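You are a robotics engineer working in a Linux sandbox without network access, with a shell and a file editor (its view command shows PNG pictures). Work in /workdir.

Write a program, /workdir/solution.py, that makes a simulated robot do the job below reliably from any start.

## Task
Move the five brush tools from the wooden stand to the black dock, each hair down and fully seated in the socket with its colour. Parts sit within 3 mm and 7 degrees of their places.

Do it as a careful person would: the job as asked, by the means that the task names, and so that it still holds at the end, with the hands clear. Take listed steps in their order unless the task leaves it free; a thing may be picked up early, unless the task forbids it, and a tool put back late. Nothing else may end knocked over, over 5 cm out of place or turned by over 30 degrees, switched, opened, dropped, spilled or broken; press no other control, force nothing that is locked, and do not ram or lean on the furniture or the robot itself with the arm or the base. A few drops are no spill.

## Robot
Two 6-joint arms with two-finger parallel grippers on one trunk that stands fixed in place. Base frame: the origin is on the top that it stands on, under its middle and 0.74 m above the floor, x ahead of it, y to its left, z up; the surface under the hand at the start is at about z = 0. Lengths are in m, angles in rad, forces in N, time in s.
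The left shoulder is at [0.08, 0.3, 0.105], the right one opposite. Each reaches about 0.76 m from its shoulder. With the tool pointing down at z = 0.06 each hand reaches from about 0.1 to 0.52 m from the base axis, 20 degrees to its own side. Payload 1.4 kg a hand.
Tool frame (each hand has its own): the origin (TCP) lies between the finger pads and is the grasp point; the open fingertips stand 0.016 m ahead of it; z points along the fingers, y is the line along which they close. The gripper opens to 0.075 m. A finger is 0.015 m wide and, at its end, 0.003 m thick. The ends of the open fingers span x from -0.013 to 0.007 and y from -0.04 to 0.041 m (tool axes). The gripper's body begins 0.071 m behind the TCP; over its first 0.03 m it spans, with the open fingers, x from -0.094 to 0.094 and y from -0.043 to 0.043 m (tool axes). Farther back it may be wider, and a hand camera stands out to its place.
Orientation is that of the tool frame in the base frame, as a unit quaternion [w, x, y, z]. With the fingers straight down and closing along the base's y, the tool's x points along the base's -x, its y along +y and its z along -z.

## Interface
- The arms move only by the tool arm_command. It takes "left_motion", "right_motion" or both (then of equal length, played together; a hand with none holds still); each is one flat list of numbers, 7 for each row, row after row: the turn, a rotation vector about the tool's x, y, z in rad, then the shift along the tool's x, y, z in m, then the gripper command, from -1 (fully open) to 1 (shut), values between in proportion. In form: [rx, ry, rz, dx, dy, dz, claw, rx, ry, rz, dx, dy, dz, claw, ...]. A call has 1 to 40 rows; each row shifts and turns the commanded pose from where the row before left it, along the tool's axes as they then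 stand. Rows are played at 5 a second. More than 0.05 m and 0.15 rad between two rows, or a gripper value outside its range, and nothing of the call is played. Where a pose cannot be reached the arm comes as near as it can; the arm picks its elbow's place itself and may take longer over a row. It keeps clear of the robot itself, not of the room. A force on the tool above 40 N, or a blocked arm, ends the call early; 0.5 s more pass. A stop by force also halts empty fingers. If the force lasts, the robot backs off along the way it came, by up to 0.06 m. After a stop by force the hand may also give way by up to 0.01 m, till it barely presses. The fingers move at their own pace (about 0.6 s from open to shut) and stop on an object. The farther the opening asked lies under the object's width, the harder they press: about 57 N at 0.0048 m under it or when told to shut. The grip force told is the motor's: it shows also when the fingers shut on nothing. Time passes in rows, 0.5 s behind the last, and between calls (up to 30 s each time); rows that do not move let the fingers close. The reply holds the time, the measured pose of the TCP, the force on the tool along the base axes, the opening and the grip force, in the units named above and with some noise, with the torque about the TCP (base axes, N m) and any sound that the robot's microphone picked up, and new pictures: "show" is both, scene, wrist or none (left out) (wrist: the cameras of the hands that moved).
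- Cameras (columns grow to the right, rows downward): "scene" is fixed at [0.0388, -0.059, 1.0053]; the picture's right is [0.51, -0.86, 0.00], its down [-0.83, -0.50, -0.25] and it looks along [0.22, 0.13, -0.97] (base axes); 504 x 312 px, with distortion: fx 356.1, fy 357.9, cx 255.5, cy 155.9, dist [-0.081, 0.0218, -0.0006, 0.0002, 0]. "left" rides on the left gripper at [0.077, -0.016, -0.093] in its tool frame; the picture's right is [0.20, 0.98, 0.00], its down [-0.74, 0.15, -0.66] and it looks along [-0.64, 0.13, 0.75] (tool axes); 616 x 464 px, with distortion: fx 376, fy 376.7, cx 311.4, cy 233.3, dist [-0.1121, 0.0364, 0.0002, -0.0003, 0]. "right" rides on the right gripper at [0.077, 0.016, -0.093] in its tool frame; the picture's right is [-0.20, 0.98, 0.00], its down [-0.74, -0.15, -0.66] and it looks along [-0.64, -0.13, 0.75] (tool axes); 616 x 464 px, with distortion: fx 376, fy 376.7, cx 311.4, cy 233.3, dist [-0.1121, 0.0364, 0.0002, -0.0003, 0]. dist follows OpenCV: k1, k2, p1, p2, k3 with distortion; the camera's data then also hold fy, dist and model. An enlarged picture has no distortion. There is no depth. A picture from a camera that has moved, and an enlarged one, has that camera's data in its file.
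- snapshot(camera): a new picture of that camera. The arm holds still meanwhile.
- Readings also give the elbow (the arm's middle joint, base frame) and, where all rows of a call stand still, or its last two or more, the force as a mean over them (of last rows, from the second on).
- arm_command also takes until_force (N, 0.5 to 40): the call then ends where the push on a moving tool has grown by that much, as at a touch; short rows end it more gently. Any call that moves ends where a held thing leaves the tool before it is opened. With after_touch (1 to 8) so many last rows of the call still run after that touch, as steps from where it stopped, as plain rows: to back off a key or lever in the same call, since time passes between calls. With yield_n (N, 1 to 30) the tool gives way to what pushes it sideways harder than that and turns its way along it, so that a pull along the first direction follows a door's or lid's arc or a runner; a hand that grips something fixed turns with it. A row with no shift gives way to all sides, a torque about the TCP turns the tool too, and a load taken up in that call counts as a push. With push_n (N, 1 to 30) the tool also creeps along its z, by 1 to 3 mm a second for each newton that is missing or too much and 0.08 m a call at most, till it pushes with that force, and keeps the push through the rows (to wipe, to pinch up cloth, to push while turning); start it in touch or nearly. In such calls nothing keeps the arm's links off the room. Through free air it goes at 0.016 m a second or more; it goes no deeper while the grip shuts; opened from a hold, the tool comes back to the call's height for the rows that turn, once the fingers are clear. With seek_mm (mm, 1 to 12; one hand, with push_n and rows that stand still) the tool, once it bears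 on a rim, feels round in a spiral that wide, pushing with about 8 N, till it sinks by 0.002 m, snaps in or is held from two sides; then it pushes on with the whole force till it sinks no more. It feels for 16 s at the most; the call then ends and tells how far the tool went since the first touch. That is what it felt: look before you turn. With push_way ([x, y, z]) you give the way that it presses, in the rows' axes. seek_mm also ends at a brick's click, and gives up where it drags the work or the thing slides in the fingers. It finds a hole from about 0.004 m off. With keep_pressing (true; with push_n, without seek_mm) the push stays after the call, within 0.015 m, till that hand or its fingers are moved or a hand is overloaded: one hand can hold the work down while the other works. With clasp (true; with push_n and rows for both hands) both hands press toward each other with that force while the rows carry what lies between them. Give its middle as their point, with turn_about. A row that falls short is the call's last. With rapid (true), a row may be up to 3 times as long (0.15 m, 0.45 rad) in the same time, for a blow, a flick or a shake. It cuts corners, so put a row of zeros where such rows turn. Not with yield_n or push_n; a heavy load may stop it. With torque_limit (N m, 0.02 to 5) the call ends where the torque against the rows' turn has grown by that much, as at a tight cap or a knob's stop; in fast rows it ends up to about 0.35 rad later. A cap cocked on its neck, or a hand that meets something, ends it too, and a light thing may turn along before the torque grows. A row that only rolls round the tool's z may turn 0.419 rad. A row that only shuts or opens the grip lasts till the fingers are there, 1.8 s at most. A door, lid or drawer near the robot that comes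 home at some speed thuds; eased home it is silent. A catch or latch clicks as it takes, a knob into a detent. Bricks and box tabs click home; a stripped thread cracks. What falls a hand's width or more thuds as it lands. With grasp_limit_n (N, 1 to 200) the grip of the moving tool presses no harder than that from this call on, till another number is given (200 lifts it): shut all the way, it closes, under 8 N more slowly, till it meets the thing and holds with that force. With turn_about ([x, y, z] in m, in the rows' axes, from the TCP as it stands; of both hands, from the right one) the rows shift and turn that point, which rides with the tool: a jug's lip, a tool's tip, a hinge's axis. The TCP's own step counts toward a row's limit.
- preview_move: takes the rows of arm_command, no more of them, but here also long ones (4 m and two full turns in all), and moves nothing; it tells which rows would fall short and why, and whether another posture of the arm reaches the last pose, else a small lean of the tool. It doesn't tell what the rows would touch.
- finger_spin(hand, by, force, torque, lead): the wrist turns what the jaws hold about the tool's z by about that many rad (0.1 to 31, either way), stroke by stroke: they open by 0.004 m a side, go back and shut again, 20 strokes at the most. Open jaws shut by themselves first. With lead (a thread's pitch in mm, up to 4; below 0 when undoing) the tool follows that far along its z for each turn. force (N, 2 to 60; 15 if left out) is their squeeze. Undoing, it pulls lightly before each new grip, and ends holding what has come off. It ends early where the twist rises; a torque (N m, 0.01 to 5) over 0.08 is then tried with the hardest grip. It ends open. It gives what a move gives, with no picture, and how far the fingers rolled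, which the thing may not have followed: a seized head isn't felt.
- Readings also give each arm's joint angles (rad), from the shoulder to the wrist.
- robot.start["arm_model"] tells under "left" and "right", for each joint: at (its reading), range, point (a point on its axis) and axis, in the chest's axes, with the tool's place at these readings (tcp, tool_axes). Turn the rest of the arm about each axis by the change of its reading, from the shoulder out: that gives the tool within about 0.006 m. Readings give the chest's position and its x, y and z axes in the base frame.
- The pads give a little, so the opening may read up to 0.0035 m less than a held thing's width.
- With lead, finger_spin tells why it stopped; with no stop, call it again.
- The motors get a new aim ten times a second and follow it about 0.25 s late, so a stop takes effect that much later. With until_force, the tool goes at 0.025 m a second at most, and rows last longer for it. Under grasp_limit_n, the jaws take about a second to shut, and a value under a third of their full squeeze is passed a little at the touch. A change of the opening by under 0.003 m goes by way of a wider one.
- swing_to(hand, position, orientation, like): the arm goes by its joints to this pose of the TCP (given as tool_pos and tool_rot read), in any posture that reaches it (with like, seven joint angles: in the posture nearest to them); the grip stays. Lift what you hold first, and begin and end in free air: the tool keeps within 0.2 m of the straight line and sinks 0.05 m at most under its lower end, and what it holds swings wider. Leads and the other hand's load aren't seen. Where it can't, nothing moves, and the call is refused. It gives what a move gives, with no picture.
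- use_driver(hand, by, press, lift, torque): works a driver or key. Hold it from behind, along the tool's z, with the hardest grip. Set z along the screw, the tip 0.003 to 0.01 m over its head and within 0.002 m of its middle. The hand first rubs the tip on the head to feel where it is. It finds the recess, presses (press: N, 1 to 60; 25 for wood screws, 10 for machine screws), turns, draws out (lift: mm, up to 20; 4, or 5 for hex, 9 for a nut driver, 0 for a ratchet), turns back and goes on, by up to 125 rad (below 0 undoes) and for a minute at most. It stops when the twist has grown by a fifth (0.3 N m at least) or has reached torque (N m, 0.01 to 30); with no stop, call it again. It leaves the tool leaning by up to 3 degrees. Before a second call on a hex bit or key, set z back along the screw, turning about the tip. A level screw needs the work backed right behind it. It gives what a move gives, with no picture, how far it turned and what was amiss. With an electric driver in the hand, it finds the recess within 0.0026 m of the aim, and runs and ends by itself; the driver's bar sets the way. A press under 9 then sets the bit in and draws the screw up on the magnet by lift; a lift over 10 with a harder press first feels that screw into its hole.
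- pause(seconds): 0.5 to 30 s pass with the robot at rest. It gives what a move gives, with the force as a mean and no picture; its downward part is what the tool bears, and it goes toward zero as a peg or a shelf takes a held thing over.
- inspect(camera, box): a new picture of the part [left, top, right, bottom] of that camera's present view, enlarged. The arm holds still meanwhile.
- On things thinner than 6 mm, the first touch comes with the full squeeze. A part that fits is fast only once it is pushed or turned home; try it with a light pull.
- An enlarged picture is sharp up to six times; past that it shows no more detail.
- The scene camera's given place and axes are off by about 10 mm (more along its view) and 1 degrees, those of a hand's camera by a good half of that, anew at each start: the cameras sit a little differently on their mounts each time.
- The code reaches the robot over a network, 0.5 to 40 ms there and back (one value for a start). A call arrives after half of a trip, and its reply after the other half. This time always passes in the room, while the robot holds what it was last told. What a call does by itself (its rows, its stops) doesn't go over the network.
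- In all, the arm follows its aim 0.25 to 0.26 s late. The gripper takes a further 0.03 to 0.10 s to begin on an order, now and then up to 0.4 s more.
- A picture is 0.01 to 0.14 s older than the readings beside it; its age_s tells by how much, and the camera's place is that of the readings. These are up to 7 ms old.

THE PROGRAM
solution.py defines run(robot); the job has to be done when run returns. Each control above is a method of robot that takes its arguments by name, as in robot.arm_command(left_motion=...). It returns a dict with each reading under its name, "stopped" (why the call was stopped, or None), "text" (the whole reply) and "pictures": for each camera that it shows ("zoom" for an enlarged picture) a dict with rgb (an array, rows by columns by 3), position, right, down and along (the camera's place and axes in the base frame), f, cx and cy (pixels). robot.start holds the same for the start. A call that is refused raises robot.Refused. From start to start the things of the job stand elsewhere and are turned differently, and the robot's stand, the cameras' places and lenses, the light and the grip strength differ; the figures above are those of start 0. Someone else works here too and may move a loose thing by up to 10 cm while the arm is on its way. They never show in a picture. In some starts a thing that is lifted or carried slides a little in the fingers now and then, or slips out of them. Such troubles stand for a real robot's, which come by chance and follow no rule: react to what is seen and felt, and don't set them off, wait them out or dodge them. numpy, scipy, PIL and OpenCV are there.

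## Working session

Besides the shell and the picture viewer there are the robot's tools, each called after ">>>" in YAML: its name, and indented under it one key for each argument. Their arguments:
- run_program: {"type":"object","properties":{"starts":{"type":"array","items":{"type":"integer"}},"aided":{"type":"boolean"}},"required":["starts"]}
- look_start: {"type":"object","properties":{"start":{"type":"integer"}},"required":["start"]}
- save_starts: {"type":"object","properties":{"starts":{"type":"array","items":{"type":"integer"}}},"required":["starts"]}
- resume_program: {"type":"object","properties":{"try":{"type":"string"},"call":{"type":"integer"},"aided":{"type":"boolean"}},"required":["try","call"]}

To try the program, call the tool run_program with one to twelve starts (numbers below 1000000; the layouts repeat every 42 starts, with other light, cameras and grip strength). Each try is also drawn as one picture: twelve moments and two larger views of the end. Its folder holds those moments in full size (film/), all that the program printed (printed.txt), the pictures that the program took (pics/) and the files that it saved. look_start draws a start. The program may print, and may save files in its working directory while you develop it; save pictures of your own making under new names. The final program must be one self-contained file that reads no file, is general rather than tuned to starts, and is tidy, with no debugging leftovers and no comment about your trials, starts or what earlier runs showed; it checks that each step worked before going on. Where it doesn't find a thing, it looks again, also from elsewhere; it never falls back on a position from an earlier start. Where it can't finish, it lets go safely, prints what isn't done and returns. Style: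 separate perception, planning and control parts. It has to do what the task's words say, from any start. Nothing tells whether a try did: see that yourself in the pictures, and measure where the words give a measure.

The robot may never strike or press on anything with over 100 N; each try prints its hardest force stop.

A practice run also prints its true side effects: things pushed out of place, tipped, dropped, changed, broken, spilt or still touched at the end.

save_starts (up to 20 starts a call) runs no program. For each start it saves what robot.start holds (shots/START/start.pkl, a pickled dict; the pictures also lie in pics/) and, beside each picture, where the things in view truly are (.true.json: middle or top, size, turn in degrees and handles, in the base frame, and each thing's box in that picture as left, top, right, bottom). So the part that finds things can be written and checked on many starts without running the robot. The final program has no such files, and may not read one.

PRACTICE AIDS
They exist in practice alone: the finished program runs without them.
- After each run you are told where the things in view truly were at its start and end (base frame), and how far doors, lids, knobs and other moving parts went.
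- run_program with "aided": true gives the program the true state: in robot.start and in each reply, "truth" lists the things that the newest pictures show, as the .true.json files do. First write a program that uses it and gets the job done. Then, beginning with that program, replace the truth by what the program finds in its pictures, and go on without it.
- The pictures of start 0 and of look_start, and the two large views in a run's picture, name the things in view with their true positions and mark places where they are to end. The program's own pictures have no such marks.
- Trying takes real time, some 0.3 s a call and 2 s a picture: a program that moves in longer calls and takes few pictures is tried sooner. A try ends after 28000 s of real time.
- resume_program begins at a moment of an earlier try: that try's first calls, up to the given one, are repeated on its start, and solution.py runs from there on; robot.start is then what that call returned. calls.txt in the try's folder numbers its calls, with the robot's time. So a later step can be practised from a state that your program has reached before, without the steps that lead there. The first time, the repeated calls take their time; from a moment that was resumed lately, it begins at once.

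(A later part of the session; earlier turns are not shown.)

```bash
cd /workdir && cat src/j_job.py; cat src/g_paths.py
```

```text
# ---------------------------------------------------------------- control: the job

MOST_STEPS = 60
MOST_SETBACKS = 10  # in a row
MOST_EFFORTS = 10  # to recover one brush


class Job:
    """Takes the brushes one by one to their sockets, planning anew after every move and every setback."""

    def __init__(self, robot):
        self.arms = {side: Arm(robot, side) for side in MOUNTS}
        self.world = World({side: arm.kinematics for side, arm in self.arms.items()})
        self.lookout = Lookout(self.arms, self.world)
        self.barred, self.stance = [], None
        self.efforts = dict.fromkeys(COLOURS, 0)
        self.setbacks, self.checked = 0, False

    def planner(self):
        return Planner(self.world, {side: arm.mount for side, arm in self.arms.items()}, self.barred)

    def grasp(self, arm, colour, block, grip):
        """Lowers the open fingers around a block and shuts them on it."""
        arm.approach(over_seat(arm.kinematics, block, grip, 0.0), 0.001)
        self.world.unproven.add(colour)
        arm.take_hold(colour, block, grip_width(grip_across(grip)))
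        del self.world.seats[colour]

    def come_to(self, arm, colour, grip):
        """Brings the open hand close over a brush in its seat. Returns the brush's pose as seen from there."""
        seat = self.world.seats[colour]
        self.stance = seat[:2], arm.side, grip_across(grip)
        arm.set_opening(grip_width(grip_across(grip)) + 2 * GRIP_ROOM)
        arm.travel(before_seat(arm.kinematics, self.world.seat_pose(seat), grip, 0.06))
        block = self.lookout.sight_block(arm, colour)
        height = min(0.08, arm.pose[2, 3] - TOP - GRIP_HEIGHT)
        above, around = (over_seat(arm.kinematics, block, grip, step) for step in (height, 0.025))
        arm.follow([above])
        arm.approach(around, 0.002)
        return self.lookout.sight_block(arm, colour)

    def over(self, arm, seat, height, shift=(0, 0)):
        """The tool's pose for the brush in the hand over a seat, or shifted from there along the seat's axes."""
        pose = over_seat(arm.kinematics, self.world.seat_pose(seat) @ frame(place=(*shift, 0)), inverse(arm.load), height)
        if pose is None:
            raise Setback(f"the {seat.fixture} is out of reach")
        return pose

    def thread(self, arm, seat):
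        """Brings the brush's hair and shaft down through the opening. Where they meet the rim, it tries beside."""
        neighbours = self.world.boxes(seat.fixture)
        arm.travel(before_seat(arm.kinematics, self.world.seat_pose(seat), inverse(arm.load), HOVER + 0.004, neighbours))
        for shift in ((0, 0), (0, 0), (0, 0.003), (0, -0.003), (0.005, 0), (-0.005, 0)):
            self.lookout.sight(arm, seat.fixture)
            way = [self.over(arm, seat, height, share * np.array(shift))
                   for height, share in ((HOVER - 0.003, 1), (0.06, 1), (0.045, 1), (0.03, 0), (ENTRY, 0))]
            arm.follow(way[:1])
            arm.settle(way[0], arm.tip, 0.0015)
            if arm.feel_along(way[1:]):
                return
            arm.rise(HOVER)
        raise Setback(f"the {arm.colour} brush does not find the opening")

    def push_home(self, arm, seat):
        """Lowers the tenon into the opening. Where it meets the rim, it tries a little ahead and behind."""
        for shift in (0, 0, 0.0025, -0.0025, 0):
            if arm.height < ENTRY - 0.003:
                arm.rise(ENTRY + 0.002)
            self.lookout.sight(arm, seat.fixture)
            pose = self.over(arm, seat, ENTRY)
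            arm.settle(shifted(pose, shift * heading_of(pose)), moved(arm.load, (0, 0, -TENON[2])))
            arm.play(straight(arm.command, raised(arm.command, -ENTRY - 0.002), 0.004), until_force=TOUCH)
            if arm.height < 0.002:
                break

    def leave_seated(self, arm, seat):
        """Pushes the brush home, lets go and looks at it; if it stands askew, it is gripped and seated again."""
        colour = arm.colour
        for _ in range(3):
            self.push_home(arm, seat)
            grip, self.world.seats[colour] = inverse(arm.load), seat
            arm.let_go(arm.opening + 2 * GRIP_ROOM)
            arm.rise(0.03)
            block = self.lookout.sight_block(arm, colour)
            if colour not in self.world.unproven:
                return
            self.grasp(arm, colour, block, grip)
        raise Setback(f"the {colour} brush does not stay seated")

    def place(self, arm, seat):
        self.stance = seat[:2], arm.side, grip_across(inverse(arm.load))
        self.thread(arm, seat)
        self.leave_seated(arm, seat)

    def carry(self, move):
        self.checked, arm = False, self.lookout.take(move.side)
        self.grasp(arm, move.colour, self.come_to(arm, move.colour, move.grip), move.grip)
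        arm.rise(HOVER)
        self.place(arm, move.target)

    def prove(self, colour, planner):
        """Looks closely at a brush that has got into its socket unseen, and seats it anew if it needs that."""
        self.efforts[colour] += 3
        if move := planner.visit(colour):
            arm = self.lookout.take(move.side)
            block = self.come_to(arm, colour, move.grip)
            if colour in self.world.unproven:
                self.grasp(arm, colour, block, move.grip)
                self.leave_seated(arm, move.target)

    def gather(self, arm, colour, hold, way_out):
        """Picks up a brush that lies about. If its head is hidden, the fingers are given more room."""
        brush, seen = self.world.loose[colour], False
        arm.travel(backed(brush @ hold.grip, APPROACH))
        for distance in (0.035, 0.0):
            sighted = self.lookout.sight_loose(arm, colour, brush)
            if sighted is not None:
                brush, seen = sighted, True
            arm.set_opening(hold.width + (2 if seen else 4) * GRIP_ROOM)
            arm.approach(backed(brush @ hold.grip, distance), 0.0015)
        arm.take_hold(colour, brush, hold.width)
        del self.world.loose[colour]
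        if not arm.feel_along(straight(arm.pose, shifted(arm.pose, way_out)), TUG):
            raise Setback(f"the {colour} brush is caught on something")
        arm.retreat()

    def recover(self, colour, planner):
        """Searches for a brush that is in no seat and picks it up, if a hand can get at it."""
        self.efforts[colour] += 1
        self.world.unproven.add(colour)
        if self.lookout.find_loose(colour):
            rescue, brush = Rescue(planner, colour), self.world.loose[colour]
            for side, hold in rescue.choices(brush, self.efforts[colour]):
                arm = self.lookout.take(side)
                arm.work_fingers(hold.width + 3 * GRIP_ROOM)
                if arm.can_come(brush @ hold.grip, APPROACH):
                    self.checked, self.stance = False, rescue.stance(side, hold)
                    self.gather(arm, colour, hold, rescue.way_out(brush, hold))
                    return
        self.efforts[colour] += MOST_EFFORTS / 2

    def lay_down(self, arm, planner):
        """Lays the brush in the hand on a clear part of the table."""
        brush = Rescue(planner, arm.colour).clearing(arm.side, Hold("as held", inverse(arm.load), arm.opening, 0.0))
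        if brush is None:
            raise Setback(f"there is no room for the {arm.colour} brush")
        pose = raised(brush @ inverse(arm.load), -0.006)
        if not arm.head_for(pose) and arm.pose[2, 3] > pose[2, 3] + 0.01:
            if math.dist(arm.pose[:2, 3], pose[:2, 3]) > 0.04:
                raise Setback("something is in the hand's way")
            arm.feel_along(straight(arm.pose, pose))
        self.world.loose[arm.colour] = brush
        arm.let_go(arm.opening + 3 * GRIP_ROOM)
        arm.retreat()

    def set_down(self, arm, planner):
        """Puts the brush in the hand into the best seat that its grip allows, else or after many setbacks on the table."""
        seat = planner.refuge(arm.colour, arm.side, inverse(arm.load), -0.01)[1]
        if seat is None or self.setbacks >= MOST_SETBACKS / 2:
            self.lay_down(arm, planner)
        else:
            self.place(arm, seat)

    def step(self):
        """Does what is next to do. Returns False if nothing is left that can be done."""
        for fixture in sorted(self.lookout.unsure, reverse=True):
            self.lookout.survey(fixture)
        planner = self.planner()
        holding = [side for side, arm in self.arms.items() if arm.load is not None]
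        hopeful = [colour for colour in COLOURS if self.efforts[colour] < MOST_EFFORTS]
        lost = [colour for colour in hopeful if colour in self.lookout.missing()]
        fallen = [colour for colour in lost if colour in self.world.loose and self.efforts[colour] < MOST_EFFORTS / 2]
        doubtful = [colour for colour in hopeful if colour in self.world.unproven and self.world.is_home(colour)]
        if holding:
            self.set_down(self.lookout.take(holding[0]), planner)
        elif fallen:
            self.recover(fallen[0], planner)
        elif move := planner.next_move():
            self.carry(move)
        elif not self.checked:
            self.checked = True
            self.lookout.unsure.update(("dock", "stand") if self.lookout.missing() else ("dock",))
        elif lost:
            self.recover(lost[0], planner)
        elif doubtful:
            self.prove(doubtful[0], planner)
        else:
            return False
        return True

    def take_back(self, setback):
        """Notes a setback and takes the hands up and out of whatever they are at."""
        print(f"Trying again: {setback}")
        self.barred.append(self.stance)
        if isinstance(setback, Slip):
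            self.world.loose[setback.colour] = frame(place=(*setback.place[:2], 0))
        if isinstance(setback, (Slip, Bump)):
            self.lookout.unsure.update(("dock", "stand"))
        for arm in self.arms.values():
            with contextlib.suppress(Setback):
                arm.retreat()

    def finish(self):
        """Empties the hands, takes them clear and tells how far the job got."""
        for side, arm in self.arms.items():
            with contextlib.suppress(Setback):
                if arm.load is not None:
                    self.lay_down(self.lookout.take(side), self.planner())
        for arm in self.arms.values():
            with contextlib.suppress(Setback):
                arm.park()
        left = [colour for colour in COLOURS if colour in self.world.unproven or not self.world.is_home(colour)]
        print(f"Not seated in the dock: {', '.join(left)}" if left else "All five brushes are seated in their sockets.")

    def work(self):
        for _ in range(MOST_STEPS):
            try:
                if self.setbacks == MOST_SETBACKS or not self.step():
                    break
                self.setbacks = 0
            except Setback as setback:
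                self.setbacks += 1
                self.take_back(setback)
        self.finish()


def run(robot):
    Job(robot).work()
# ---------------------------------------------------------------- planning: ways through the air

CLEAR_HEIGHT = TOP + KNOB_TOP + 0.022
POLE_ROOM = 0.05
SHOULDER_ROOM = 0.06  # for the hand's camera, from the arm's upright axis
FINGERTIPS = np.array([0, 0, 0.016])


def straight(start, end, step=0.02, turn=0.08):
    """Poses along the straight way from start to end, without start."""
    distance, angle = gap(start, end)
    count = max(1, math.ceil(distance / step), math.ceil(angle / turn))
    change = offset(start, end)
    return [nudged(start, change * (index + 1) / count) for index in range(count)]


def by_joints(kinematics, start, end):
    """Poses from start to end with all joints turning evenly, close enough together to be rows."""
    one, other = kinematics.solve(start), kinematics.solve(end)
    for count in itertools.count(1):
        poses = [start, *(kinematics.pose_at(one + (other - one) * index / count) for index in range(1, count)), end]
        if all(np.less(gap(*pair), (0.04, 0.13)).all() for pair in zip(poses, poses[1:])):
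            return poses[1:]


def evasion(kinematics, pose, middles, radii):
    """The shift that takes the hand's spheres over all things, and away from the robot's pole and its own shoulder."""
    x, y, z = moved(pose, middles).T
    up = (CLEAR_HEIGHT - 0.008 + radii - z).max()
    ahead = (POLE_ROOM - 0.4 * np.abs(y) + radii - x).max()
    out = SHOULDER_ROOM - math.dist((x[0], y[0]), kinematics.base[:2])
    return np.maximum((ahead, 0, up), 0) + max(out, 0) * rotation([0, 0, kinematics.bearing(pose[:3, 3])])[:, 0]


def air_way(kinematics, start, end, tip, middles, radii):
    """Tool poses that take the tip up, straight across and down, as far as that keeps the spheres clear.

    The tip and the spheres' middles are points in tool axes; the first sphere is the camera.
    """
    ends = [moved(pose, tip) for pose in (start, end)]
    joints = [kinematics.joints_for(pose) for pose in (start, end)]
    count = max(1, math.ceil(np.linalg.norm(ends[1] - ends[0]) / 0.036), math.ceil(gap(start, end)[1] / 0.12))
    way = []
    for share in np.linspace(0, 1, count + 1):
        point = ends[0] + share * (ends[1] - ends[0])
        between = kinematics.true_pose(joints[0] + share * (joints[1] - joints[0]))
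        rot = rotation([0, 0, kinematics.bearing(point) - kinematics.bearing(moved(between, tip))]) @ between[:3, :3]
        point[2] = max(point[2], CLEAR_HEIGHT)
        point += evasion(kinematics, frame(rot, point - rot @ tip), middles, radii)
        for _ in range(4):
            pose = kinematics.within_reach(frame(rot, point - rot @ tip), point, 1.0, 0.03)
            if pose is None:
                lifts = np.linspace(evasion(kinematics, between, middles, radii)[2], 0, 6)
                pose = raised(between, next((lift for lift in lifts if kinematics.margin(raised(between, lift)) > 0.01), 0))
                break
            shift = evasion(kinematics, pose, middles, radii)
            if np.linalg.norm(shift) < 0.002:
                break
            point += shift
        way.append(pose)
    return way + [end]


def before_seat(kinematics, seat_pose, grip, height, neighbours=()):
    """A pose above a seat and, if reach and neighbours allow, so far back that the hand's camera has it in view."""
    tool = seat_pose @ grip
    height = max(height, CLEAR_HEIGHT + 0.005 - moved(tool, LEFT_MOUNT[:3, 3])[2])
    for distance in (0.055, 0.04, 0.025, 0.01):
        spot = shifted(seat_pose, -distance * heading_of(tool))
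        pose = over_seat(kinematics, spot, grip, height)
        if pose is not None and all(box.distance(raised(spot, 0.03)[:3, 3]) > 0.02 for box in neighbours):
            return pose
    return over_seat(kinematics, seat_pose, grip, height)


def park_pose(kinematics):
    """A pose beside the arm's own base, clear of the work."""
    bearing = 0.75 * np.sign(kinematics.base[1])
    x, y = kinematics.base[:2] + 0.19 * np.array([math.cos(bearing), math.sin(bearing)])
    return hand_pose((x, y, 0.25), bearing, 0.45)


def viewpoints(kinematics, view, points, tip, others):
    """Tool poses from which the hand's camera sees the points well: the best, then others for what that misses.

    view is a picture of that camera in tool axes; others are boxes that may hide the points.
    """
    middle, room = points.mean(axis=0), 0.17
    low, high = kinematics.low + room, kinematics.high - room
    yaw = kinematics.zero[0] + kinematics.signs[0] * kinematics.bearing(middle)
    low[:5] = yaw - 1.0, low[1], 1.0, high[3] - 0.5, kinematics.zero[4] - 0.65
    high[[0, 1, 4]] = yaw + 1.0, 0.5, kinematics.zero[4] + 0.65
    joints = np.random.default_rng(0).uniform(low, high, (120000, 6))
    poses = kinematics.true_pose(joints)
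    tips, cameras, wrists = poses @ np.r_[tip, 1], poses @ view.pose, poses @ np.r_[kinematics.wrist_in_tool, 1]
    yaws = kinematics.signs[0] * (joints[:, 0] - kinematics.zero[0])
    ahead = (wrists[:, 0] - kinematics.base[0]) * np.cos(yaws) + (wrists[:, 1] - kinematics.base[1]) * np.sin(yaws)
    usable = (np.minimum(tips[:, 2], cameras[:, 2, 3]) > CLEAR_HEIGHT + 0.025) & (cameras[:, 2, 2] < -0.4)
    usable &= (ahead > 0.08) & (kinematics.wrist_room(*wrists[:, :2].T) > 0.04)
    for x, y in (tips[:, :2].T, cameras[:, :2, 3].T):
        usable &= (0.08 < x) & (x < np.clip(middle[0] + 0.03, 0.28, CLEAR_TO + 0.04)) & (np.hypot(x, y) > 0.15)
    if not usable.any():
        return
    poses, eyes = poses[usable][:30000], cameras[usable][:30000, None, :3, 3]
    free = cv2.distanceTransform(np.pad(1 - view.hidden[1:-1, 1:-1], 1), cv2.DIST_L2, 3)
    framed = ramp(sampled(free, view.project((points - poses[:, None, :3, 3]) @ poses[:, :3, :3])), 0, 40)
    for box in others:
        framed *= box.entry(eyes, points) > 1
    rays = points - eyes
    lengths = np.linalg.norm(rays, axis=2)
    worth = framed * ramp(-rays[..., 2] / lengths, -0.2, 0.85) * ramp(lengths, 1.6, 0.28)
    while worth.any():
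        best = worth.sum(axis=1).argmax()
        yield poses[best]
        worth *= 1 - 0.85 * framed[best]
        worth[(poses[:, :3, :3] * poses[best, :3, :3]).sum(axis=(1, 2)) > 1 + 2 * math.cos(0.9)] = 0


def half_table(kinematics):
    """Points all over the part of the table that lies before an arm, at the fixtures' height."""
    side = np.sign(kinematics.base[1])
    return np.array([(x, side * y, TOP) for x in np.linspace(0.12, 0.46, 8) for y in np.linspace(-0.08, 0.42, 11)])


def fixture_points(fixture, pose):
    length, width = STAND if fixture == "stand" else DOCK
    return moved(pose, [(x * length, y * width, 0.015) for x in np.linspace(-0.5, 0.5, 5) for y in (-0.5, 0, 0.5)])


def looks_around(place, half):
    """The points of a square around a place, once with each choice of viewpoint."""
    steps = np.linspace(-half, half, 4)
    points = np.array([(place[0] + x, place[1] + y, place[2]) for x in steps for y in steps])
    return [(points, choice) for choice in range(3)]


def looks_over_table(place):
    """Looks that cover the table, beginning at a place and going outward."""
    middles = sorted(itertools.product((0.17, 0.42), (-0.36, -0.12, 0.12, 0.36), (0.02,)),
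                     key=lambda middle: math.dist(middle, place))
    wide = [look for middle in middles for look in looks_around(middle, 0.11)]
    return looks_around((*place[:2], 0.02), 0.06) + sorted(wide, key=lambda look: look[1])
```

```bash
cd /workdir && cp tmp/src_035/g_paths.py src/g_paths.py; cat src/0_head.py src/a_geometry.py src/e_world.py src/d_finding.py
```

```text
"""Moves the five brush tools from the wooden stand into the dock's sockets of their colours."""

import contextlib
import copy
import itertools
import math
from collections import namedtuple

import cv2
import numpy as np
from scipy.optimize import linear_sum_assignment
from scipy.spatial.transform import Rotation

# ---------------------------------------------------------------- geometry

def rotation(vector):
    """Rotation matrix of a rotation vector."""
    return cv2.Rodrigues(np.asarray(vector, float))[0]


def rotation_vector(matrix):
    return Rotation.from_matrix(matrix[:3, :3]).as_rotvec()


def frame(rot=None, place=(0, 0, 0)):
    pose = np.eye(4)
    if rot is not None:
        pose[:3, :3] = rot
    pose[:3, 3] = place
    return pose


def upright(place, yaw):
    return frame(rotation([0, 0, yaw]), place)


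def inverse(pose):
    return frame(pose[:3, :3].T, -pose[:3, :3].T @ pose[:3, 3])


def moved(pose, points):
    return np.asarray(points) @ pose[:3, :3].T + pose[:3, 3]


def shifted(pose, shift):
    return frame(pose[:3, :3], pose[:3, 3] + shift)


def raised(pose, height):
    return shifted(pose, [0, 0, height])


def backed(tool, distance):
    """The tool drawn back along its fingers."""
    return shifted(tool, -distance * tool[:3, 2])


def nudged(pose, step):
    """The pose turned by step[:3] and shifted by step[3:], in its own axes."""
    return pose @ frame(rotation(step[:3]), step[3:])


def turned(pose, vector, pivot):
    """The pose turned by a rotation vector in base axes about a point."""
    rot = rotation(vector)
    return frame(rot, pivot - rot @ pivot) @ pose


def offset(start, end):
    """The step that nudges start into end."""
    relative = inverse(start) @ end
    return np.r_[rotation_vector(relative), relative[:3, 3]]


def gap(one, other):
    """Distance and angle between two poses."""
    step = offset(one, other)
    return np.linalg.norm(step[3:]), np.linalg.norm(step[:3])


def yaw_of(pose):
    return math.atan2(pose[1, 0], pose[0, 0])


def lean_of(pose):
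    return math.acos(min(1.0, pose[2, 2]))


def wrapped(angle, period=2 * math.pi):
    return (angle + period / 2) % period - period / 2


def hand_pose(place, heading, tilt):
    """Fingers down, leaning by tilt so that they point toward the heading."""
    return frame(rotation([0, 0, heading]) @ rotation([0, -tilt, 0]) @ np.diag([-1.0, 1, -1]), place)


def heading_of(tool):
    """The level direction away from the hand's camera, across the line along which the fingers close."""
    return np.cross(tool[:3, 1], (0, 0, 1))


class Kinematics:
    """One arm: a base yaw, three parallel pitch joints, a side lean and a roll.

    It truly stands off its readings by self.errors: six of the joints, then a turn and a shift of its base.
    """

    JOINTS = [0, 1, 3, 4, 5, 6]
    CAMERA = (0.077, 0, -0.093)

    def __init__(self, model, chest):
        self.rest = np.array(model["at"])[self.JOINTS]
        self.low, self.high = np.array(model["range"])[self.JOINTS].T
        self.points = np.array(model["point"])[self.JOINTS] + chest
        self.axes = np.array(model["axis"])[self.JOINTS]
        self.axes /= np.linalg.norm(self.axes, axis=1)[:, None]
        self.twists = np.zeros((6, 4, 4))
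        self.twists[:, :3, :3] = np.cross(np.eye(3), self.axes[:, None])
        self.twists[:, :3, 3] = np.cross(self.points, self.axes)
        left, _, right = np.linalg.svd(np.array(model["tool_axes"]).T)
        self.tool = frame(left @ right, np.array(model["tcp"]) + chest)
        self.base = self.points[0]
        self.wrist = self.points[5] + self.axes[5] * ((self.points[4] - self.points[5]) @ self.axes[5])
        self.wrist_in_tool = moved(inverse(self.tool), self.wrist)
        self.shoulder = (np.linalg.norm((self.points[1] - self.base)[:2]), self.points[1][2])
        self.lengths = np.linalg.norm(np.diff([*self.points[1:4], self.wrist], axis=0), axis=1)
        self.signs = np.sign([self.axes[0][2], *self.axes[1:4, 1], self.axes[4][0], -self.axes[5][2]])
        self.zero = self.rest - self.signs * self._angles(self.tool)
        self.calibrate(np.zeros(12))

    def calibrate(self, errors):
        self.errors, self.into = errors, inverse(self.footing(errors))

    def footing(self, errors):
        return shifted(turned(np.eye(4), errors[6:9], self.base), errors[9:])

    def _angles(self, pose):
        wrist = pose[:3, :3] @ self.wrist_in_tool + pose[:3, 3]
        dx, dy = wrist[0] - self.base[0], wrist[1] - self.base[1]
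        yaw = math.atan2(dy, dx)
        cos, sin = math.cos(yaw), math.sin(yaw)
        rot = np.array([[cos, sin, 0], [-sin, cos, 0], [0, 0, 1]]) @ pose[:3, :3]
        pitch = math.atan2(rot[0, 2], -rot[2, 2])
        side = math.asin(max(-1.0, min(1.0, rot[1, 2])))
        roll = math.atan2(rot[1, 0], rot[1, 1])
        upper, fore, last = self.lengths
        out = math.hypot(dx, dy) - self.shoulder[0] - last * math.sin(pitch)
        up = wrist[2] - self.shoulder[1] + last * math.cos(pitch)
        bend = (out * out + up * up - upper * upper - fore * fore) / (2 * upper * fore)
        if abs(bend) > 1:
            return None
        bend = math.acos(bend)
        rise = math.atan2(up, out) + math.atan2(fore * math.sin(bend), upper + fore * math.cos(bend))
        return np.array([yaw, -rise, bend, rise - bend - pitch, side, roll])

    def solve(self, pose):
        """Joint angles of a pose, regardless of their limits; None beyond the arm's length."""
        angles = self._angles(pose)
        return None if angles is None else self.zero + self.signs * angles

    def pose_at(self, joints):
        """The tool's pose at these joint angles, or its poses at many sets of them."""
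        pose = np.eye(4)
        for twist, turn in zip(self.twists, (joints - self.rest).T[..., None, None]):
            pose = pose @ (np.eye(4) + np.sin(turn) * twist + (1 - np.cos(turn)) * (twist @ twist))
        return pose @ self.tool

    def true_pose(self, joints, errors=None):
        """Where the tool truly is at these joint readings."""
        errors = self.errors if errors is None else errors
        return self.footing(errors) @ self.pose_at(joints + errors[:6])

    def joints_for(self, pose):
        """What the joints read when the tool truly is at the pose."""
        joints = self.solve(self.into @ pose)
        return None if joints is None else joints - self.errors[:6]

    def wrist_room(self, x, y):
        """How far a wrist at this place keeps from its own base, the robot's pole and the line between them."""
        return np.minimum(np.minimum(np.hypot(x - self.base[0], y - self.base[1]) - 0.035, np.hypot(x, y) - 0.085), x - 0.05)

    def margin(self, pose):
        """How far, in rad, a true pose keeps from the joint limits, a stretched elbow and the robot's body."""
        joints = self.joints_for(pose)
        if joints is None:
            return -1.0
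        bend = (joints[2] + self.errors[2] - self.zero[2]) * self.signs[2]
        wrist, camera = moved(pose, (self.wrist_in_tool, self.CAMERA))[:, :2]
        room = min(self.wrist_room(*wrist), np.hypot(*camera) - 0.07)
        return min((joints - self.low).min(), (self.high - joints).min(), (bend - 0.3) / 2.5, 3 * room)

    def lean_motor(self, pose):
        """Where the motor of the side lean is: it stands out from the wrist, away from the arm's base."""
        wrist = moved(pose, self.wrist_in_tool)
        out = np.cross(pose[:3, 2], rotation([0, 0, self.bearing(wrist)])[:, 1])
        return wrist + 0.045 * out / np.linalg.norm(out)

    def bearing(self, point):
        return math.atan2(point[1] - self.base[1], point[0] - self.base[0])

    def within_reach(self, pose, pivot, most, margin=0.025):
        """The pose, leaning back toward the arm's base about pivot by as little as gives it this margin.

        If no lean does, it is the one that comes nearest, or None if that is not near.
        """
        bearing, least, nearest = self.bearing(pivot), margin - 0.03, None
        for lean in np.arange(0, most + 1e-6, 0.015):
            leaning = turned(pose, [lean * math.sin(bearing), -lean * math.cos(bearing), 0], pivot)
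            room = self.margin(leaning)
            if room >= margin:
                return leaning
            if room > least + 0.002:
                least, nearest = room, leaning
        return nearest
# ---------------------------------------------------------------- perception: what is known of the world

Seat = namedtuple("Seat", "fixture index yaw")


class World:
    """Where the stand, the dock and the brushes are.

    A Kalman filter over all sightings estimates the two fixtures' places (x, y, yaw) together with
    the errors of the arms' readings.
    """

    PARTS = {"left": slice(0, 12), "right": slice(12, 24), "stand": slice(24, 27), "dock": slice(27, 30)}
    ARM_SPREAD = [0.012, 0.015, 0.015, 0.05, 0.03, 0.04, 0.006, 0.012, 0.002, 0.012, 0.003, 0.004]
    PLACE_SPREAD = [0.03, 0.03, 0.1]
    PLAY = covariance_of(0.007, 0.007, 0.007, 0.0016, 0.0016, 0.0016)  # what the arms' errors leave unexplained
    CREEP = covariance_of(0.0005, 0.0005, 0.003)  # how far the loose stand may shift between two sightings
    SURPRISE = 25

    def __init__(self, kinematics):
        self.kinematics = kinematics
        self.covariance = covariance_of(*self.ARM_SPREAD * 2, *self.PLACE_SPREAD * 2)
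        self.state = np.zeros(len(self.covariance))
        self.labels = ["paint"] * len(COLOURS)
        self.seats = {}
        self.loose = {}  # the poses, as far as they are known, of brushes that lie about
        self.unproven = set()  # brushes that no close look has shown to be fully seated since they were gripped
        self.found = set()

    def pose(self, fixture, state=None):
        x, y, yaw = (self.state if state is None else state)[self.PARTS[fixture]]
        return upright((x, y, TOP), yaw)

    def seat_pose(self, seat):
        return self.pose(seat.fixture) @ upright(OPENINGS[seat.fixture][seat.index], seat.yaw)

    def goal(self, colour):
        return Seat("dock", self.labels.index(colour), 0.0)

    def is_home(self, colour):
        return colour in self.seats and self.seats[colour][:2] == self.goal(colour)[:2]

    def colours_in(self, fixture):
        return [colour for colour, seat in self.seats.items() if seat.fixture == fixture]

    def shape(self, fixture, without=None):
        """The fixture with the brushes in it, in its own frame."""
        shape = stand_shape() if fixture == "stand" else dock_shape(self.labels)
        for colour, seat in self.seats.items():
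            if seat.fixture == fixture and colour != without:
                shape += block_shape(colour).placed(upright(OPENINGS[fixture][seat.index], seat.yaw))
        for opening in OPENINGS[fixture] if fixture == "stand" and fixture not in self.found else ():
            shape += unknown_block_shape().placed(frame(place=opening))
        return shape

    def boxes(self, fixture, without=None):
        """What of a fixture and its brushes may hide other things."""
        boxes = self.shape(fixture, without).boxes if fixture in self.found else []
        return [box.placed(self.pose(fixture)) for box in boxes]

    def loose_boxes(self, without=None):
        return [box.placed(pose) for colour, pose in self.loose.items() if colour != without
                for box in brush_shape(colour).boxes]

    def robot_boxes(self):
        """The robot's pole, and its arms' feet and shoulders."""
        boxes = [Box(None, (0.1, 0.1, 1.2), (0, 0, 0))]
        for x, y, _ in (kinematics.base for kinematics in self.kinematics.values()):
            boxes += [Box(None, (0.095, 0.235, 0.11), (x, y, 0)), Box(None, (0.1, 0.1, 0.44), (x, y, 0), 0.05),
                      Box(None, (0.146, 0.146, 0.112), (x, y, 0.105), 0.056)]
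        return boxes

    def solids(self):
        """The fixtures as if they were solid, and the brushes in them."""
        boxes = [Box(None, (*size, TOP), (0, 0, -TOP / 2), pose=self.pose(fixture))
                 for fixture, size in (("stand", STAND), ("dock", DOCK))]
        return boxes + [self.room_of(seat) for seat in self.seats.values()]

    def room_of(self, seat):
        """What a brush takes up above its seat."""
        return Box(None, (*BLOCK[:2], KNOB_TOP), (0, 0, KNOB_TOP / 2), pose=self.seat_pose(seat))

    def label_boxes(self, colour):
        socket = self.seat_pose(self.goal(colour))
        return [Box(None, (*LABEL, DOCK_PLATE), (0, side * (DOCK[1] - LABEL[1]) / 2, -DOCK_PLATE / 2), pose=socket)
                for side in (-1, 1)]

    def put(self, fixture, pose):
        """Forgets where the fixture was and takes it to be near this pose."""
        part = self.PARTS[fixture]
        self.found.add(fixture)
        self.state[part] = pose[0, 3], pose[1, 3], yaw_of(pose)
        self.covariance[part, :] = self.covariance[:, part] = 0
        self.covariance[part, part] = covariance_of(*self.PLACE_SPREAD)

    def tool_from(self, side, joints, fixture, state):
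        """The pose of a tool in a fixture's frame."""
        return inverse(self.pose(fixture, state)) @ self.kinematics[side].true_pose(joints, state[self.PARTS[side]])

    def slopes(self, *sighting):
        tool = self.tool_from(*sighting, self.state)
        trials = self.state + 1e-5 * np.eye(len(self.state))
        return np.array([offset(tool, self.tool_from(*sighting, trial)) for trial in trials]).T / 1e-5

    def doubt(self, *sighting):
        """The covariance, in tool axes, of where an arm at its joint readings should see a fixture."""
        slopes = self.slopes(*sighting)
        return slopes @ self.covariance @ slopes.T + self.PLAY

    def take_in(self, side, joints, fixture, seen):
        """Learns from the fixture's pose as seen in tool axes. Returns the tool's pose that this tells."""
        sighting, loose = (side, joints, fixture), self.PARTS["stand"]
        error = offset(self.tool_from(*sighting, self.state), inverse(seen))
        if fixture == "stand" and error @ np.linalg.solve(self.doubt(*sighting), error) > self.SURPRISE:
            self.put("stand", self.kinematics[side].true_pose(joints) @ seen)
            error = offset(self.tool_from(*sighting, self.state), inverse(seen))
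        slopes = self.slopes(*sighting)
        gain = self.covariance @ slopes.T @ np.linalg.inv(self.doubt(*sighting))
        self.state += gain @ error
        self.covariance -= gain @ slopes @ self.covariance
        self.covariance[loose, loose] += self.CREEP
        for arm, kinematics in self.kinematics.items():
            kinematics.calibrate(self.state[self.PARTS[arm]].copy())
        return self.pose(fixture) @ inverse(seen)
# ---------------------------------------------------------------- perception: finding things

# How far things may be off from where they are expected: turns, then shifts.
MOUNTED = covariance_of(0.015, 0.015, 0.015, 0.005, 0.005, 0.009)
SEATED = covariance_of(0.005, 0.005, 0.15, 0.001, 0.001, 0.0005)
ABOUT_SEATED = covariance_of(0.03, 0.03, 0.15, 0.004, 0.004, 0.003)
ASKEW = covariance_of(0.05, 0.05, 0.05, 0.001, 0.001, 0.006)
HELD = covariance_of(0.008, 0.09, 0.008, 0.004, 0.0006, 0.004)
SPOTTED = covariance_of(0.06, 0.06, 0.06, 0.008, 0.008, 0.025)


def locate_mount(data, mount, opening):
    """Where a hand's camera really sits on its gripper, told by the fingers in its picture."""
    picture = Picture(data, mount)
    fingers = fingers_shape(opening, picture.eye)
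    start = search_pose(picture, fingers, np.eye(4), MOUNTED, 10, mount)
    fit = fit_pose(picture, fingers, np.eye(4), MOUNTED, (6, 4, 3, 3), mount, start=start)
    return fit._replace(pose=inverse(fit.pose) @ mount)


def hand_picture(data, tool, mount, opening):
    picture = Picture(data, tool @ mount)
    for side in (-1, 1):
        picture.hide(moved(tool, finger_corners(side, opening)))
    return picture


def is_sure(fit, share):
    return fit.share >= share and fit.count >= 15


def locate_fixture(picture, shape, guess, others, doubt=None, pivot=None):
    """A fixture near the guess. Where its edges do not simply fall into place, they are searched for.

    Without a doubt given, the guess is one from this picture, which tells least about the distance.
    """
    if doubt is None:
        doubt, pivot = SPOTTED, frame(Rotation.align_vectors([guess[:3, 3] - picture.eye], [(0, 0, 1)])[0].as_matrix(), guess[:3, 3])
    fit = fit_pose(picture, shape, guess, doubt, (14, 10, 7, 5, 3, 3), pivot, others)
    for widening, blur in ((1, 14), (0.3, 7), (3, 20), (0.3, 9)):
        if fit.share < 0.85:
            start = search_pose(picture, shape, guess if widening >= 1 else fit.pose, doubt * widening, blur, pivot, others)
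            fit = max(fit, fit_pose(picture, shape, guess, doubt, (7, 5, 3, 3), pivot, others, start), key=lambda fit: fit.share)
    return fit


def locate_block(picture, colour, guess, others, doubt):
    """A brush that sits in a hole or socket."""
    return fit_pose(picture, block_shape(colour), guess, doubt, (12, 8, 5, 3), others=others)


def locate_held(picture, colour, tool, guess, others):
    """The pose of a brush between the pads, which let it slide and turn only in their own plane."""
    shape = held_shape(colour, moved(inverse(guess), picture.eye))
    picture = picture.copy()
    picture.hidden[:] = 0
    return search_pose(picture, shape, guess, HELD, 4, tool, others)


def read_labels(picture, dock, others):
    """The colours of the dock's sockets in their order, or None if they cannot be told."""
    spots = np.array([(x, y, 0) for x in (-0.012, 0, 0.012) for y in (-0.0215, 0.0215)])
    scores = np.array([[picture.likeness_at(colour, moved(dock, socket + spots), others) for colour in COLOURS]
                       for socket in OPENINGS["dock"]])
    rows, columns = linear_sum_assignment(-scores)
    return [COLOURS[column] for column in columns] if scores[rows, columns].min() > 0.3 else None


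def read_blocks(picture, fixture, pose, colours, doubt, others):
    """Which of these brushes sit in the openings of a fixture: {colour: (index, yaw)}."""
    places = [pose @ frame(place=opening) for opening in OPENINGS[fixture]]
    spots = np.array([point for point, _ in unknown_block_shape().spots])
    scores = np.array([[picture.likeness_at(colour, moved(place, spots), others) for colour in colours] for place in places])
    filled = [(index, colours[column]) for index, column in zip(*linear_sum_assignment(-scores))
              if scores[index, column] > 0.25]
    found = {}
    for index, colour in filled:
        around = [unknown_block_shape().boxes[0].placed(places[other]) for other, _ in filled if other != index]
        yaws = np.radians(np.arange(0, 180, 20)) if fixture == "stand" else [0.0]
        fits = [locate_block(picture, colour, places[index] @ upright((0, 0, 0), yaw), around + others, doubt) for yaw in yaws]
        fit = locate_block(picture, colour, max(fits, key=lambda fit: fit.share).pose, around + others, doubt)
        if fit.share > 0.5 and fit.count >= 8:
            found[colour] = int(index), yaw_of(inverse(pose) @ fit.pose) if fixture == "stand" else 0.0
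    return found


def read_fixture(picture, fixture, bare, pose, colours, others):
    """The fixture of this bare shape near the pose, and the brushes in it: each helps to place the other."""
    for doubt in (ABOUT_SEATED, ABOUT_SEATED, SEATED):
        blocks, shape = read_blocks(picture, fixture, pose, colours, doubt, others), bare
        for colour, (index, yaw) in blocks.items():
            shape += block_shape(colour).placed(upright(OPENINGS[fixture][index], yaw))
        fit = locate_fixture(picture, shape, pose, others)
        pose = fit.pose
    return fit, blocks
```

```bash
cd /workdir && cat src/h_arm.py; cat dev/ed.py dev/build.py dev/story.sh dev/solution_dev.py
```

```text
# ---------------------------------------------------------------- control: one arm

TOUCH = 15.0  # the force at which a gentle move ends
TUG = 30.0  # the same when the hand draws back


class Setback(Exception):
    """A step did not work out, so the world has to be looked at and planned for anew."""


class Bump(Setback):
    """A quick move was stopped, so the arm may have shifted something."""


class Slip(Setback):
    """A brush has left the fingers at some place."""

    def __init__(self, colour, place):
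        super().__init__(f"the {colour} brush has slipped out of the fingers")
        self.colour, self.place = colour, place


class Arm:
    """Moves one arm. Its methods take and give true poses, as far as the cameras have told them."""

    def __init__(self, robot, side):
        self.robot, self.side, self.reply = robot, side, robot.start
        self.kinematics = Kinematics(robot.start["arm_model"][side], np.array(robot.start["chest position"]))
        self.mount, self.mount_share = MOUNTS[side], 0.0
        self.command, self.claw = self.read_pose, -1.0
        self.correction = np.eye(4)
        self.colour = self.load = None  # the brush in the hand, and its pose in tool axes
        self.span = 0.0  # the opening with which it was taken
        self.parked = False

    def reading(self, name):
        return self.reply[f"{self.side}_{name}"]

    @property
    def read_pose(self):
        w, x, y, z = self.reading("tool_rot")
        return frame(Rotation.from_quat([x, y, z, w]).as_matrix(), self.reading("tool_pos"))

    @property
    def joints(self):
        return self.kinematics.solve(self.read_pose)

    @property
    def pose(self):
        return self.correction @ self.kinematics.true_pose(self.joints)

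    @property
    def opening(self):
        return self.reading("opening")

    @property
    def tip(self):
        """The point of the hand or its brush that reaches farthest down, in tool axes."""
        return FINGERTIPS if self.load is None else moved(self.load, (0, 0, -BRUSH_DROP))

    @property
    def height(self):
        """How high the block in the hand is over the fixtures."""
        return (self.pose @ self.load)[2, 3] - TOP

    def spheres(self):
        """Middles (tool axes) and radii of spheres that cover the hand and its brush: the head if it hangs, else all of it."""
        middles, radii = hand_spheres(self.mount, max(self.opening, FULL_OPENING * (1 - self.claw) / 2))
        if self.load is None:
            return middles, radii
        radius = 0.03 if can_seat(inverse(self.load)) else 0.07
        return np.vstack([middles, moved(self.load, BLOCK_MIDDLE)]), np.append(radii, radius)

    def aim(self, pose):
        """The command that brings the tool to a true pose; at the end of the arm's reach it leans a little."""
        if pose is not None:
            pose = inverse(self.correction) @ pose
            pose = self.kinematics.within_reach(pose, pose[:3, 3], 0.045, 0.012)
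        if pose is None:
            raise Setback("a pose is out of reach")
        return self.kinematics.pose_at(self.kinematics.joints_for(pose))

    def motion(self, commands):
        """The argument that makes rows of up to 40 commands."""
        steps = map(offset, [self.command, *commands], commands)
        return {f"{self.side}_motion": [float(value) for step in steps for value in (*step, self.claw)]}

    def send(self, commands, **options):
        """Plays up to 40 commands. Returns why the arm stopped early, or None."""
        try:
            self.reply = self.robot.arm_command(**self.motion(commands), **options)
        except self.robot.Refused as refusal:
            return str(refusal)
        self.command = commands[-1]
        return self.reply["stopped"] or ("the arm cannot go that way" if "out of reach" in self.reply["text"] else None)

    def lags(self, distance, angle):
        return np.greater(gap(self.command, self.read_pose), (distance, angle)).any()

    def play(self, commands, **options):
        """Plays the commands, and eases off if something holds the arm up. Returns why it stopped early, or None."""
        self.parked, stopped = False, None
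        while commands and not stopped:
            stopped, commands = self.send(commands[:40], **options), commands[40:]
            if not stopped and self.lags(0.02, 0.13):
                self.send(straight(self.command, self.read_pose)[:40])
                stopped = "the arm is held up"
        if stopped:
            self.command = self.read_pose
        if self.load is not None and self.opening < 0.75 * self.span:
            slip = Slip(self.colour, self.pose[:3, 3])
            self.let_go(self.span)
            raise slip
        return stopped

    def commands(self, poses):
        """Commands, close enough together to be rows, that lead through true poses."""
        commands = [self.command]
        for pose in poses:
            commands += by_joints(self.kinematics, commands[-1], self.aim(pose))
        return commands[1:]

    def follow(self, poses):
        stopped = self.play(self.commands(poses))
        if stopped:
            raise Bump(stopped)

    def feel_along(self, poses, force=TOUCH):
        """Goes gently through the poses until it touches something. Returns whether it went all the way."""
        return not self.play(self.commands(poses), until_force=force)

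    def way_to(self, pose):
        """Poses that lead to a pose over all things."""
        start, self.correction = self.pose, np.eye(4)
        self.aim(pose)
        return air_way(self.kinematics, start, pose, self.tip, *self.spheres())

    def can_come(self, pose, distance):
        """Whether the robot would let the hand come up to a pose along its fingers, from that far away."""
        try:
            way = self.way_to(backed(pose, distance)) + [backed(pose, step) for step in np.linspace(distance / 2, -0.002, 7)]
            return "fall short" not in self.robot.preview_move(**self.motion([self.aim(step) for step in way]))["text"]
        except (Setback, self.robot.Refused):
            return False

    def head_for(self, pose):
        """Goes to the pose by a way over all things, gently where that comes low. Returns whether nothing was touched."""
        way, (middles, radii) = self.way_to(pose), self.spheres()
        lowest = [min(moved(step, self.tip)[2], (moved(step, middles)[:, 2] - radii).min()) for step in way]
        high = next((index for index, height in enumerate(lowest) if height < TOP + 0.008), len(way))
        self.follow(way[:high])
        return self.feel_along(way[high:])

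    def travel(self, pose):
        if not self.head_for(pose):
            raise Setback("something is in the hand's way")
        if self.lags(0.008, 0.05):
            self.command = self.read_pose

    def way_up(self, height):
        """Poses that lead straight up until the brush in the hand, or one that it might hold, is so high over the fixtures."""
        brush = frame(place=self.pose[:3, 3] - (0, 0, GRIP_HEIGHT)) if self.load is None else self.pose @ self.load
        grip, now = inverse(brush) @ self.pose, brush[2, 3] - TOP
        heights = np.linspace(now, height, 3 + int((height - now) / 0.015))[1:] if now < height - 0.002 else ()
        poses = (over_seat(self.kinematics, raised(brush, -now), grip, step) for step in heights)
        return list(itertools.takewhile(lambda pose: pose is not None, poses))

    def rise(self, height):
        self.follow(self.way_up(height))

    def retreat(self):
        """Goes gently up and out of whatever the hand is at; where that way is barred, back along its fingers first."""
        height = 0.06 if self.load is None else HOVER
        if not self.feel_along(self.way_up(height), TUG):
            self.feel_along(straight(self.pose, backed(self.pose, 0.05)), TUG)
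            self.feel_along(self.way_up(height), TUG)

    def settle(self, pose, point=(0, 0, 0), tolerance=0.0007):
        """Works off what friction leaves between the tool and the pose, judged at a point in tool axes."""
        aim = self.aim(pose)
        for _ in range(5):
            miss = (moved(self.pose, point) - moved(pose, point)) * (1, 1, 0.5)
            if np.linalg.norm(miss) < tolerance and gap(self.pose, pose)[1] < 0.015 or self.lags(0.011, 0.08):
                return
            if self.play(straight(self.command, nudged(self.command, 0.7 * offset(self.read_pose, aim)))):
                return

    def approach(self, pose, tolerance):
        """Goes gently straight to the pose and makes sure that it has got there."""
        if self.feel_along(straight(self.pose, pose)):
            self.settle(pose, tolerance=tolerance)
        if self.lags(0.007, 0.05):
            self.play(straight(self.command, self.read_pose))
        if gap(self.pose, pose)[0] > 0.006:
            raise Setback("something is in the hand's way")

    def set_opening(self, opening):
        """Sets the opening for the moves to come."""
        self.claw = float(np.clip(1 - 2 * opening / FULL_OPENING, -1, 1))

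    def work_fingers(self, opening):
        self.set_opening(opening)
        self.play([self.command] * 3)

    def take_hold(self, colour, brush, most):
        """Shuts the fingers on a brush, which is at most so wide between them."""
        grip = inverse(brush) @ self.pose
        load, across = inverse(grip), grip_across(grip)
        axes, width = (np.eye(3)[1 - across], grip_width(across)) if on_block(grip) else ((1, 1, 0), SHAFT)
        self.work_fingers(0)
        if not width - 0.004 < self.opening < most + 0.002:
            self.work_fingers(max(most, self.opening) + 2 * GRIP_ROOM)
            raise Setback(f"the {colour} brush is not in the fingers")
        self.colour, self.span = colour, self.opening
        self.load = squared(load, grip[:3, 1] * axes) if self.opening < width + 0.002 else load

    def let_go(self, opening):
        """Stops pressing on whatever the hand touches and opens the fingers."""
        self.colour = self.load = None
        self.play([self.read_pose])
        self.work_fingers(opening)

    def park(self):
        if not self.parked:
            self.travel(park_pose(self.kinematics))
            self.parked = True

    def view(self):
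        """A picture in tool axes that tells what the fingers and their brush hide."""
        view = hand_picture(self.robot.start["pictures"][self.side], np.eye(4), self.mount, self.opening)
        for box in () if self.load is None else brush_shape(self.colour).placed(self.load).boxes:
            view.hide(box.corners())
        return view

    def picture(self):
        data = self.robot.snapshot(camera=self.side)["pictures"][self.side]
        if self.opening > FULL_OPENING - 0.002 and self.mount_share < 0.93:
            fit = locate_mount(data, MOUNTS[self.side], self.opening)
            if fit.share > self.mount_share:
                self.mount, self.mount_share = fit.pose, fit.share
        return hand_picture(data, self.pose, self.mount, self.opening)
def sub(f,a,b):
    f='/workdir/src/'+f;s=open(f).read();assert s.count(a)==1,(f,a,s.count(a));open(f,'w').write(s.replace(a,b))
def between(f,a,b,new):
    f='/workdir/src/'+f;s=open(f).read();i=s.index(a);j=len(s) if b is None else s.index(b,i+1);open(f,'w').write(s[:i]+new+s[j:])
import glob,sys
parts=[open(f).read().strip('\n') for f in sorted(glob.glob('/workdir/src/*.py'))]
open(sys.argv[1] if len(sys.argv)>1 else '/workdir/solution.py','w').write('\n\n\n'.join(parts)+'\n')
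#!/bin/bash
# short story of the rescues in runs
for d in "$@"; do echo "== $d"; grep -E "\] (TAKE |CLEAR|REFUGE|SETBACK|PRACTICE|STOPPED|LOOK_AT|Traceback|MOVE)|spot|FOUND" $d/dbg.txt | sed -E "s/Seat\(fixture=//; s/, yaw=.*//; s/np.float64//; s/the force on the tool changed by as much as was asked/force/; s/; the commanded pose.*//; s/stopped in //; s/PRACTICE //; s/ brush has slipped.*//; s/\[([0-9]+) [0-9]+\]/\1/; s/'axis'.*//; s/([0-9]\.[0-9]{2})[0-9]{3,}/\1/g; s/'//g" | awk '/LOOK_AT/{n++;next} / spot/{next} /SETBACK in play : the [a-z]*$/{next} /SETBACK in follow : row/{next} {if(n)printf "(%d looks) ",n; n=0; printf "%s | ",$0} END{print ""}'; done
import sys
sys.path.insert(0,'/workdir/dev')
from dbg import run
```

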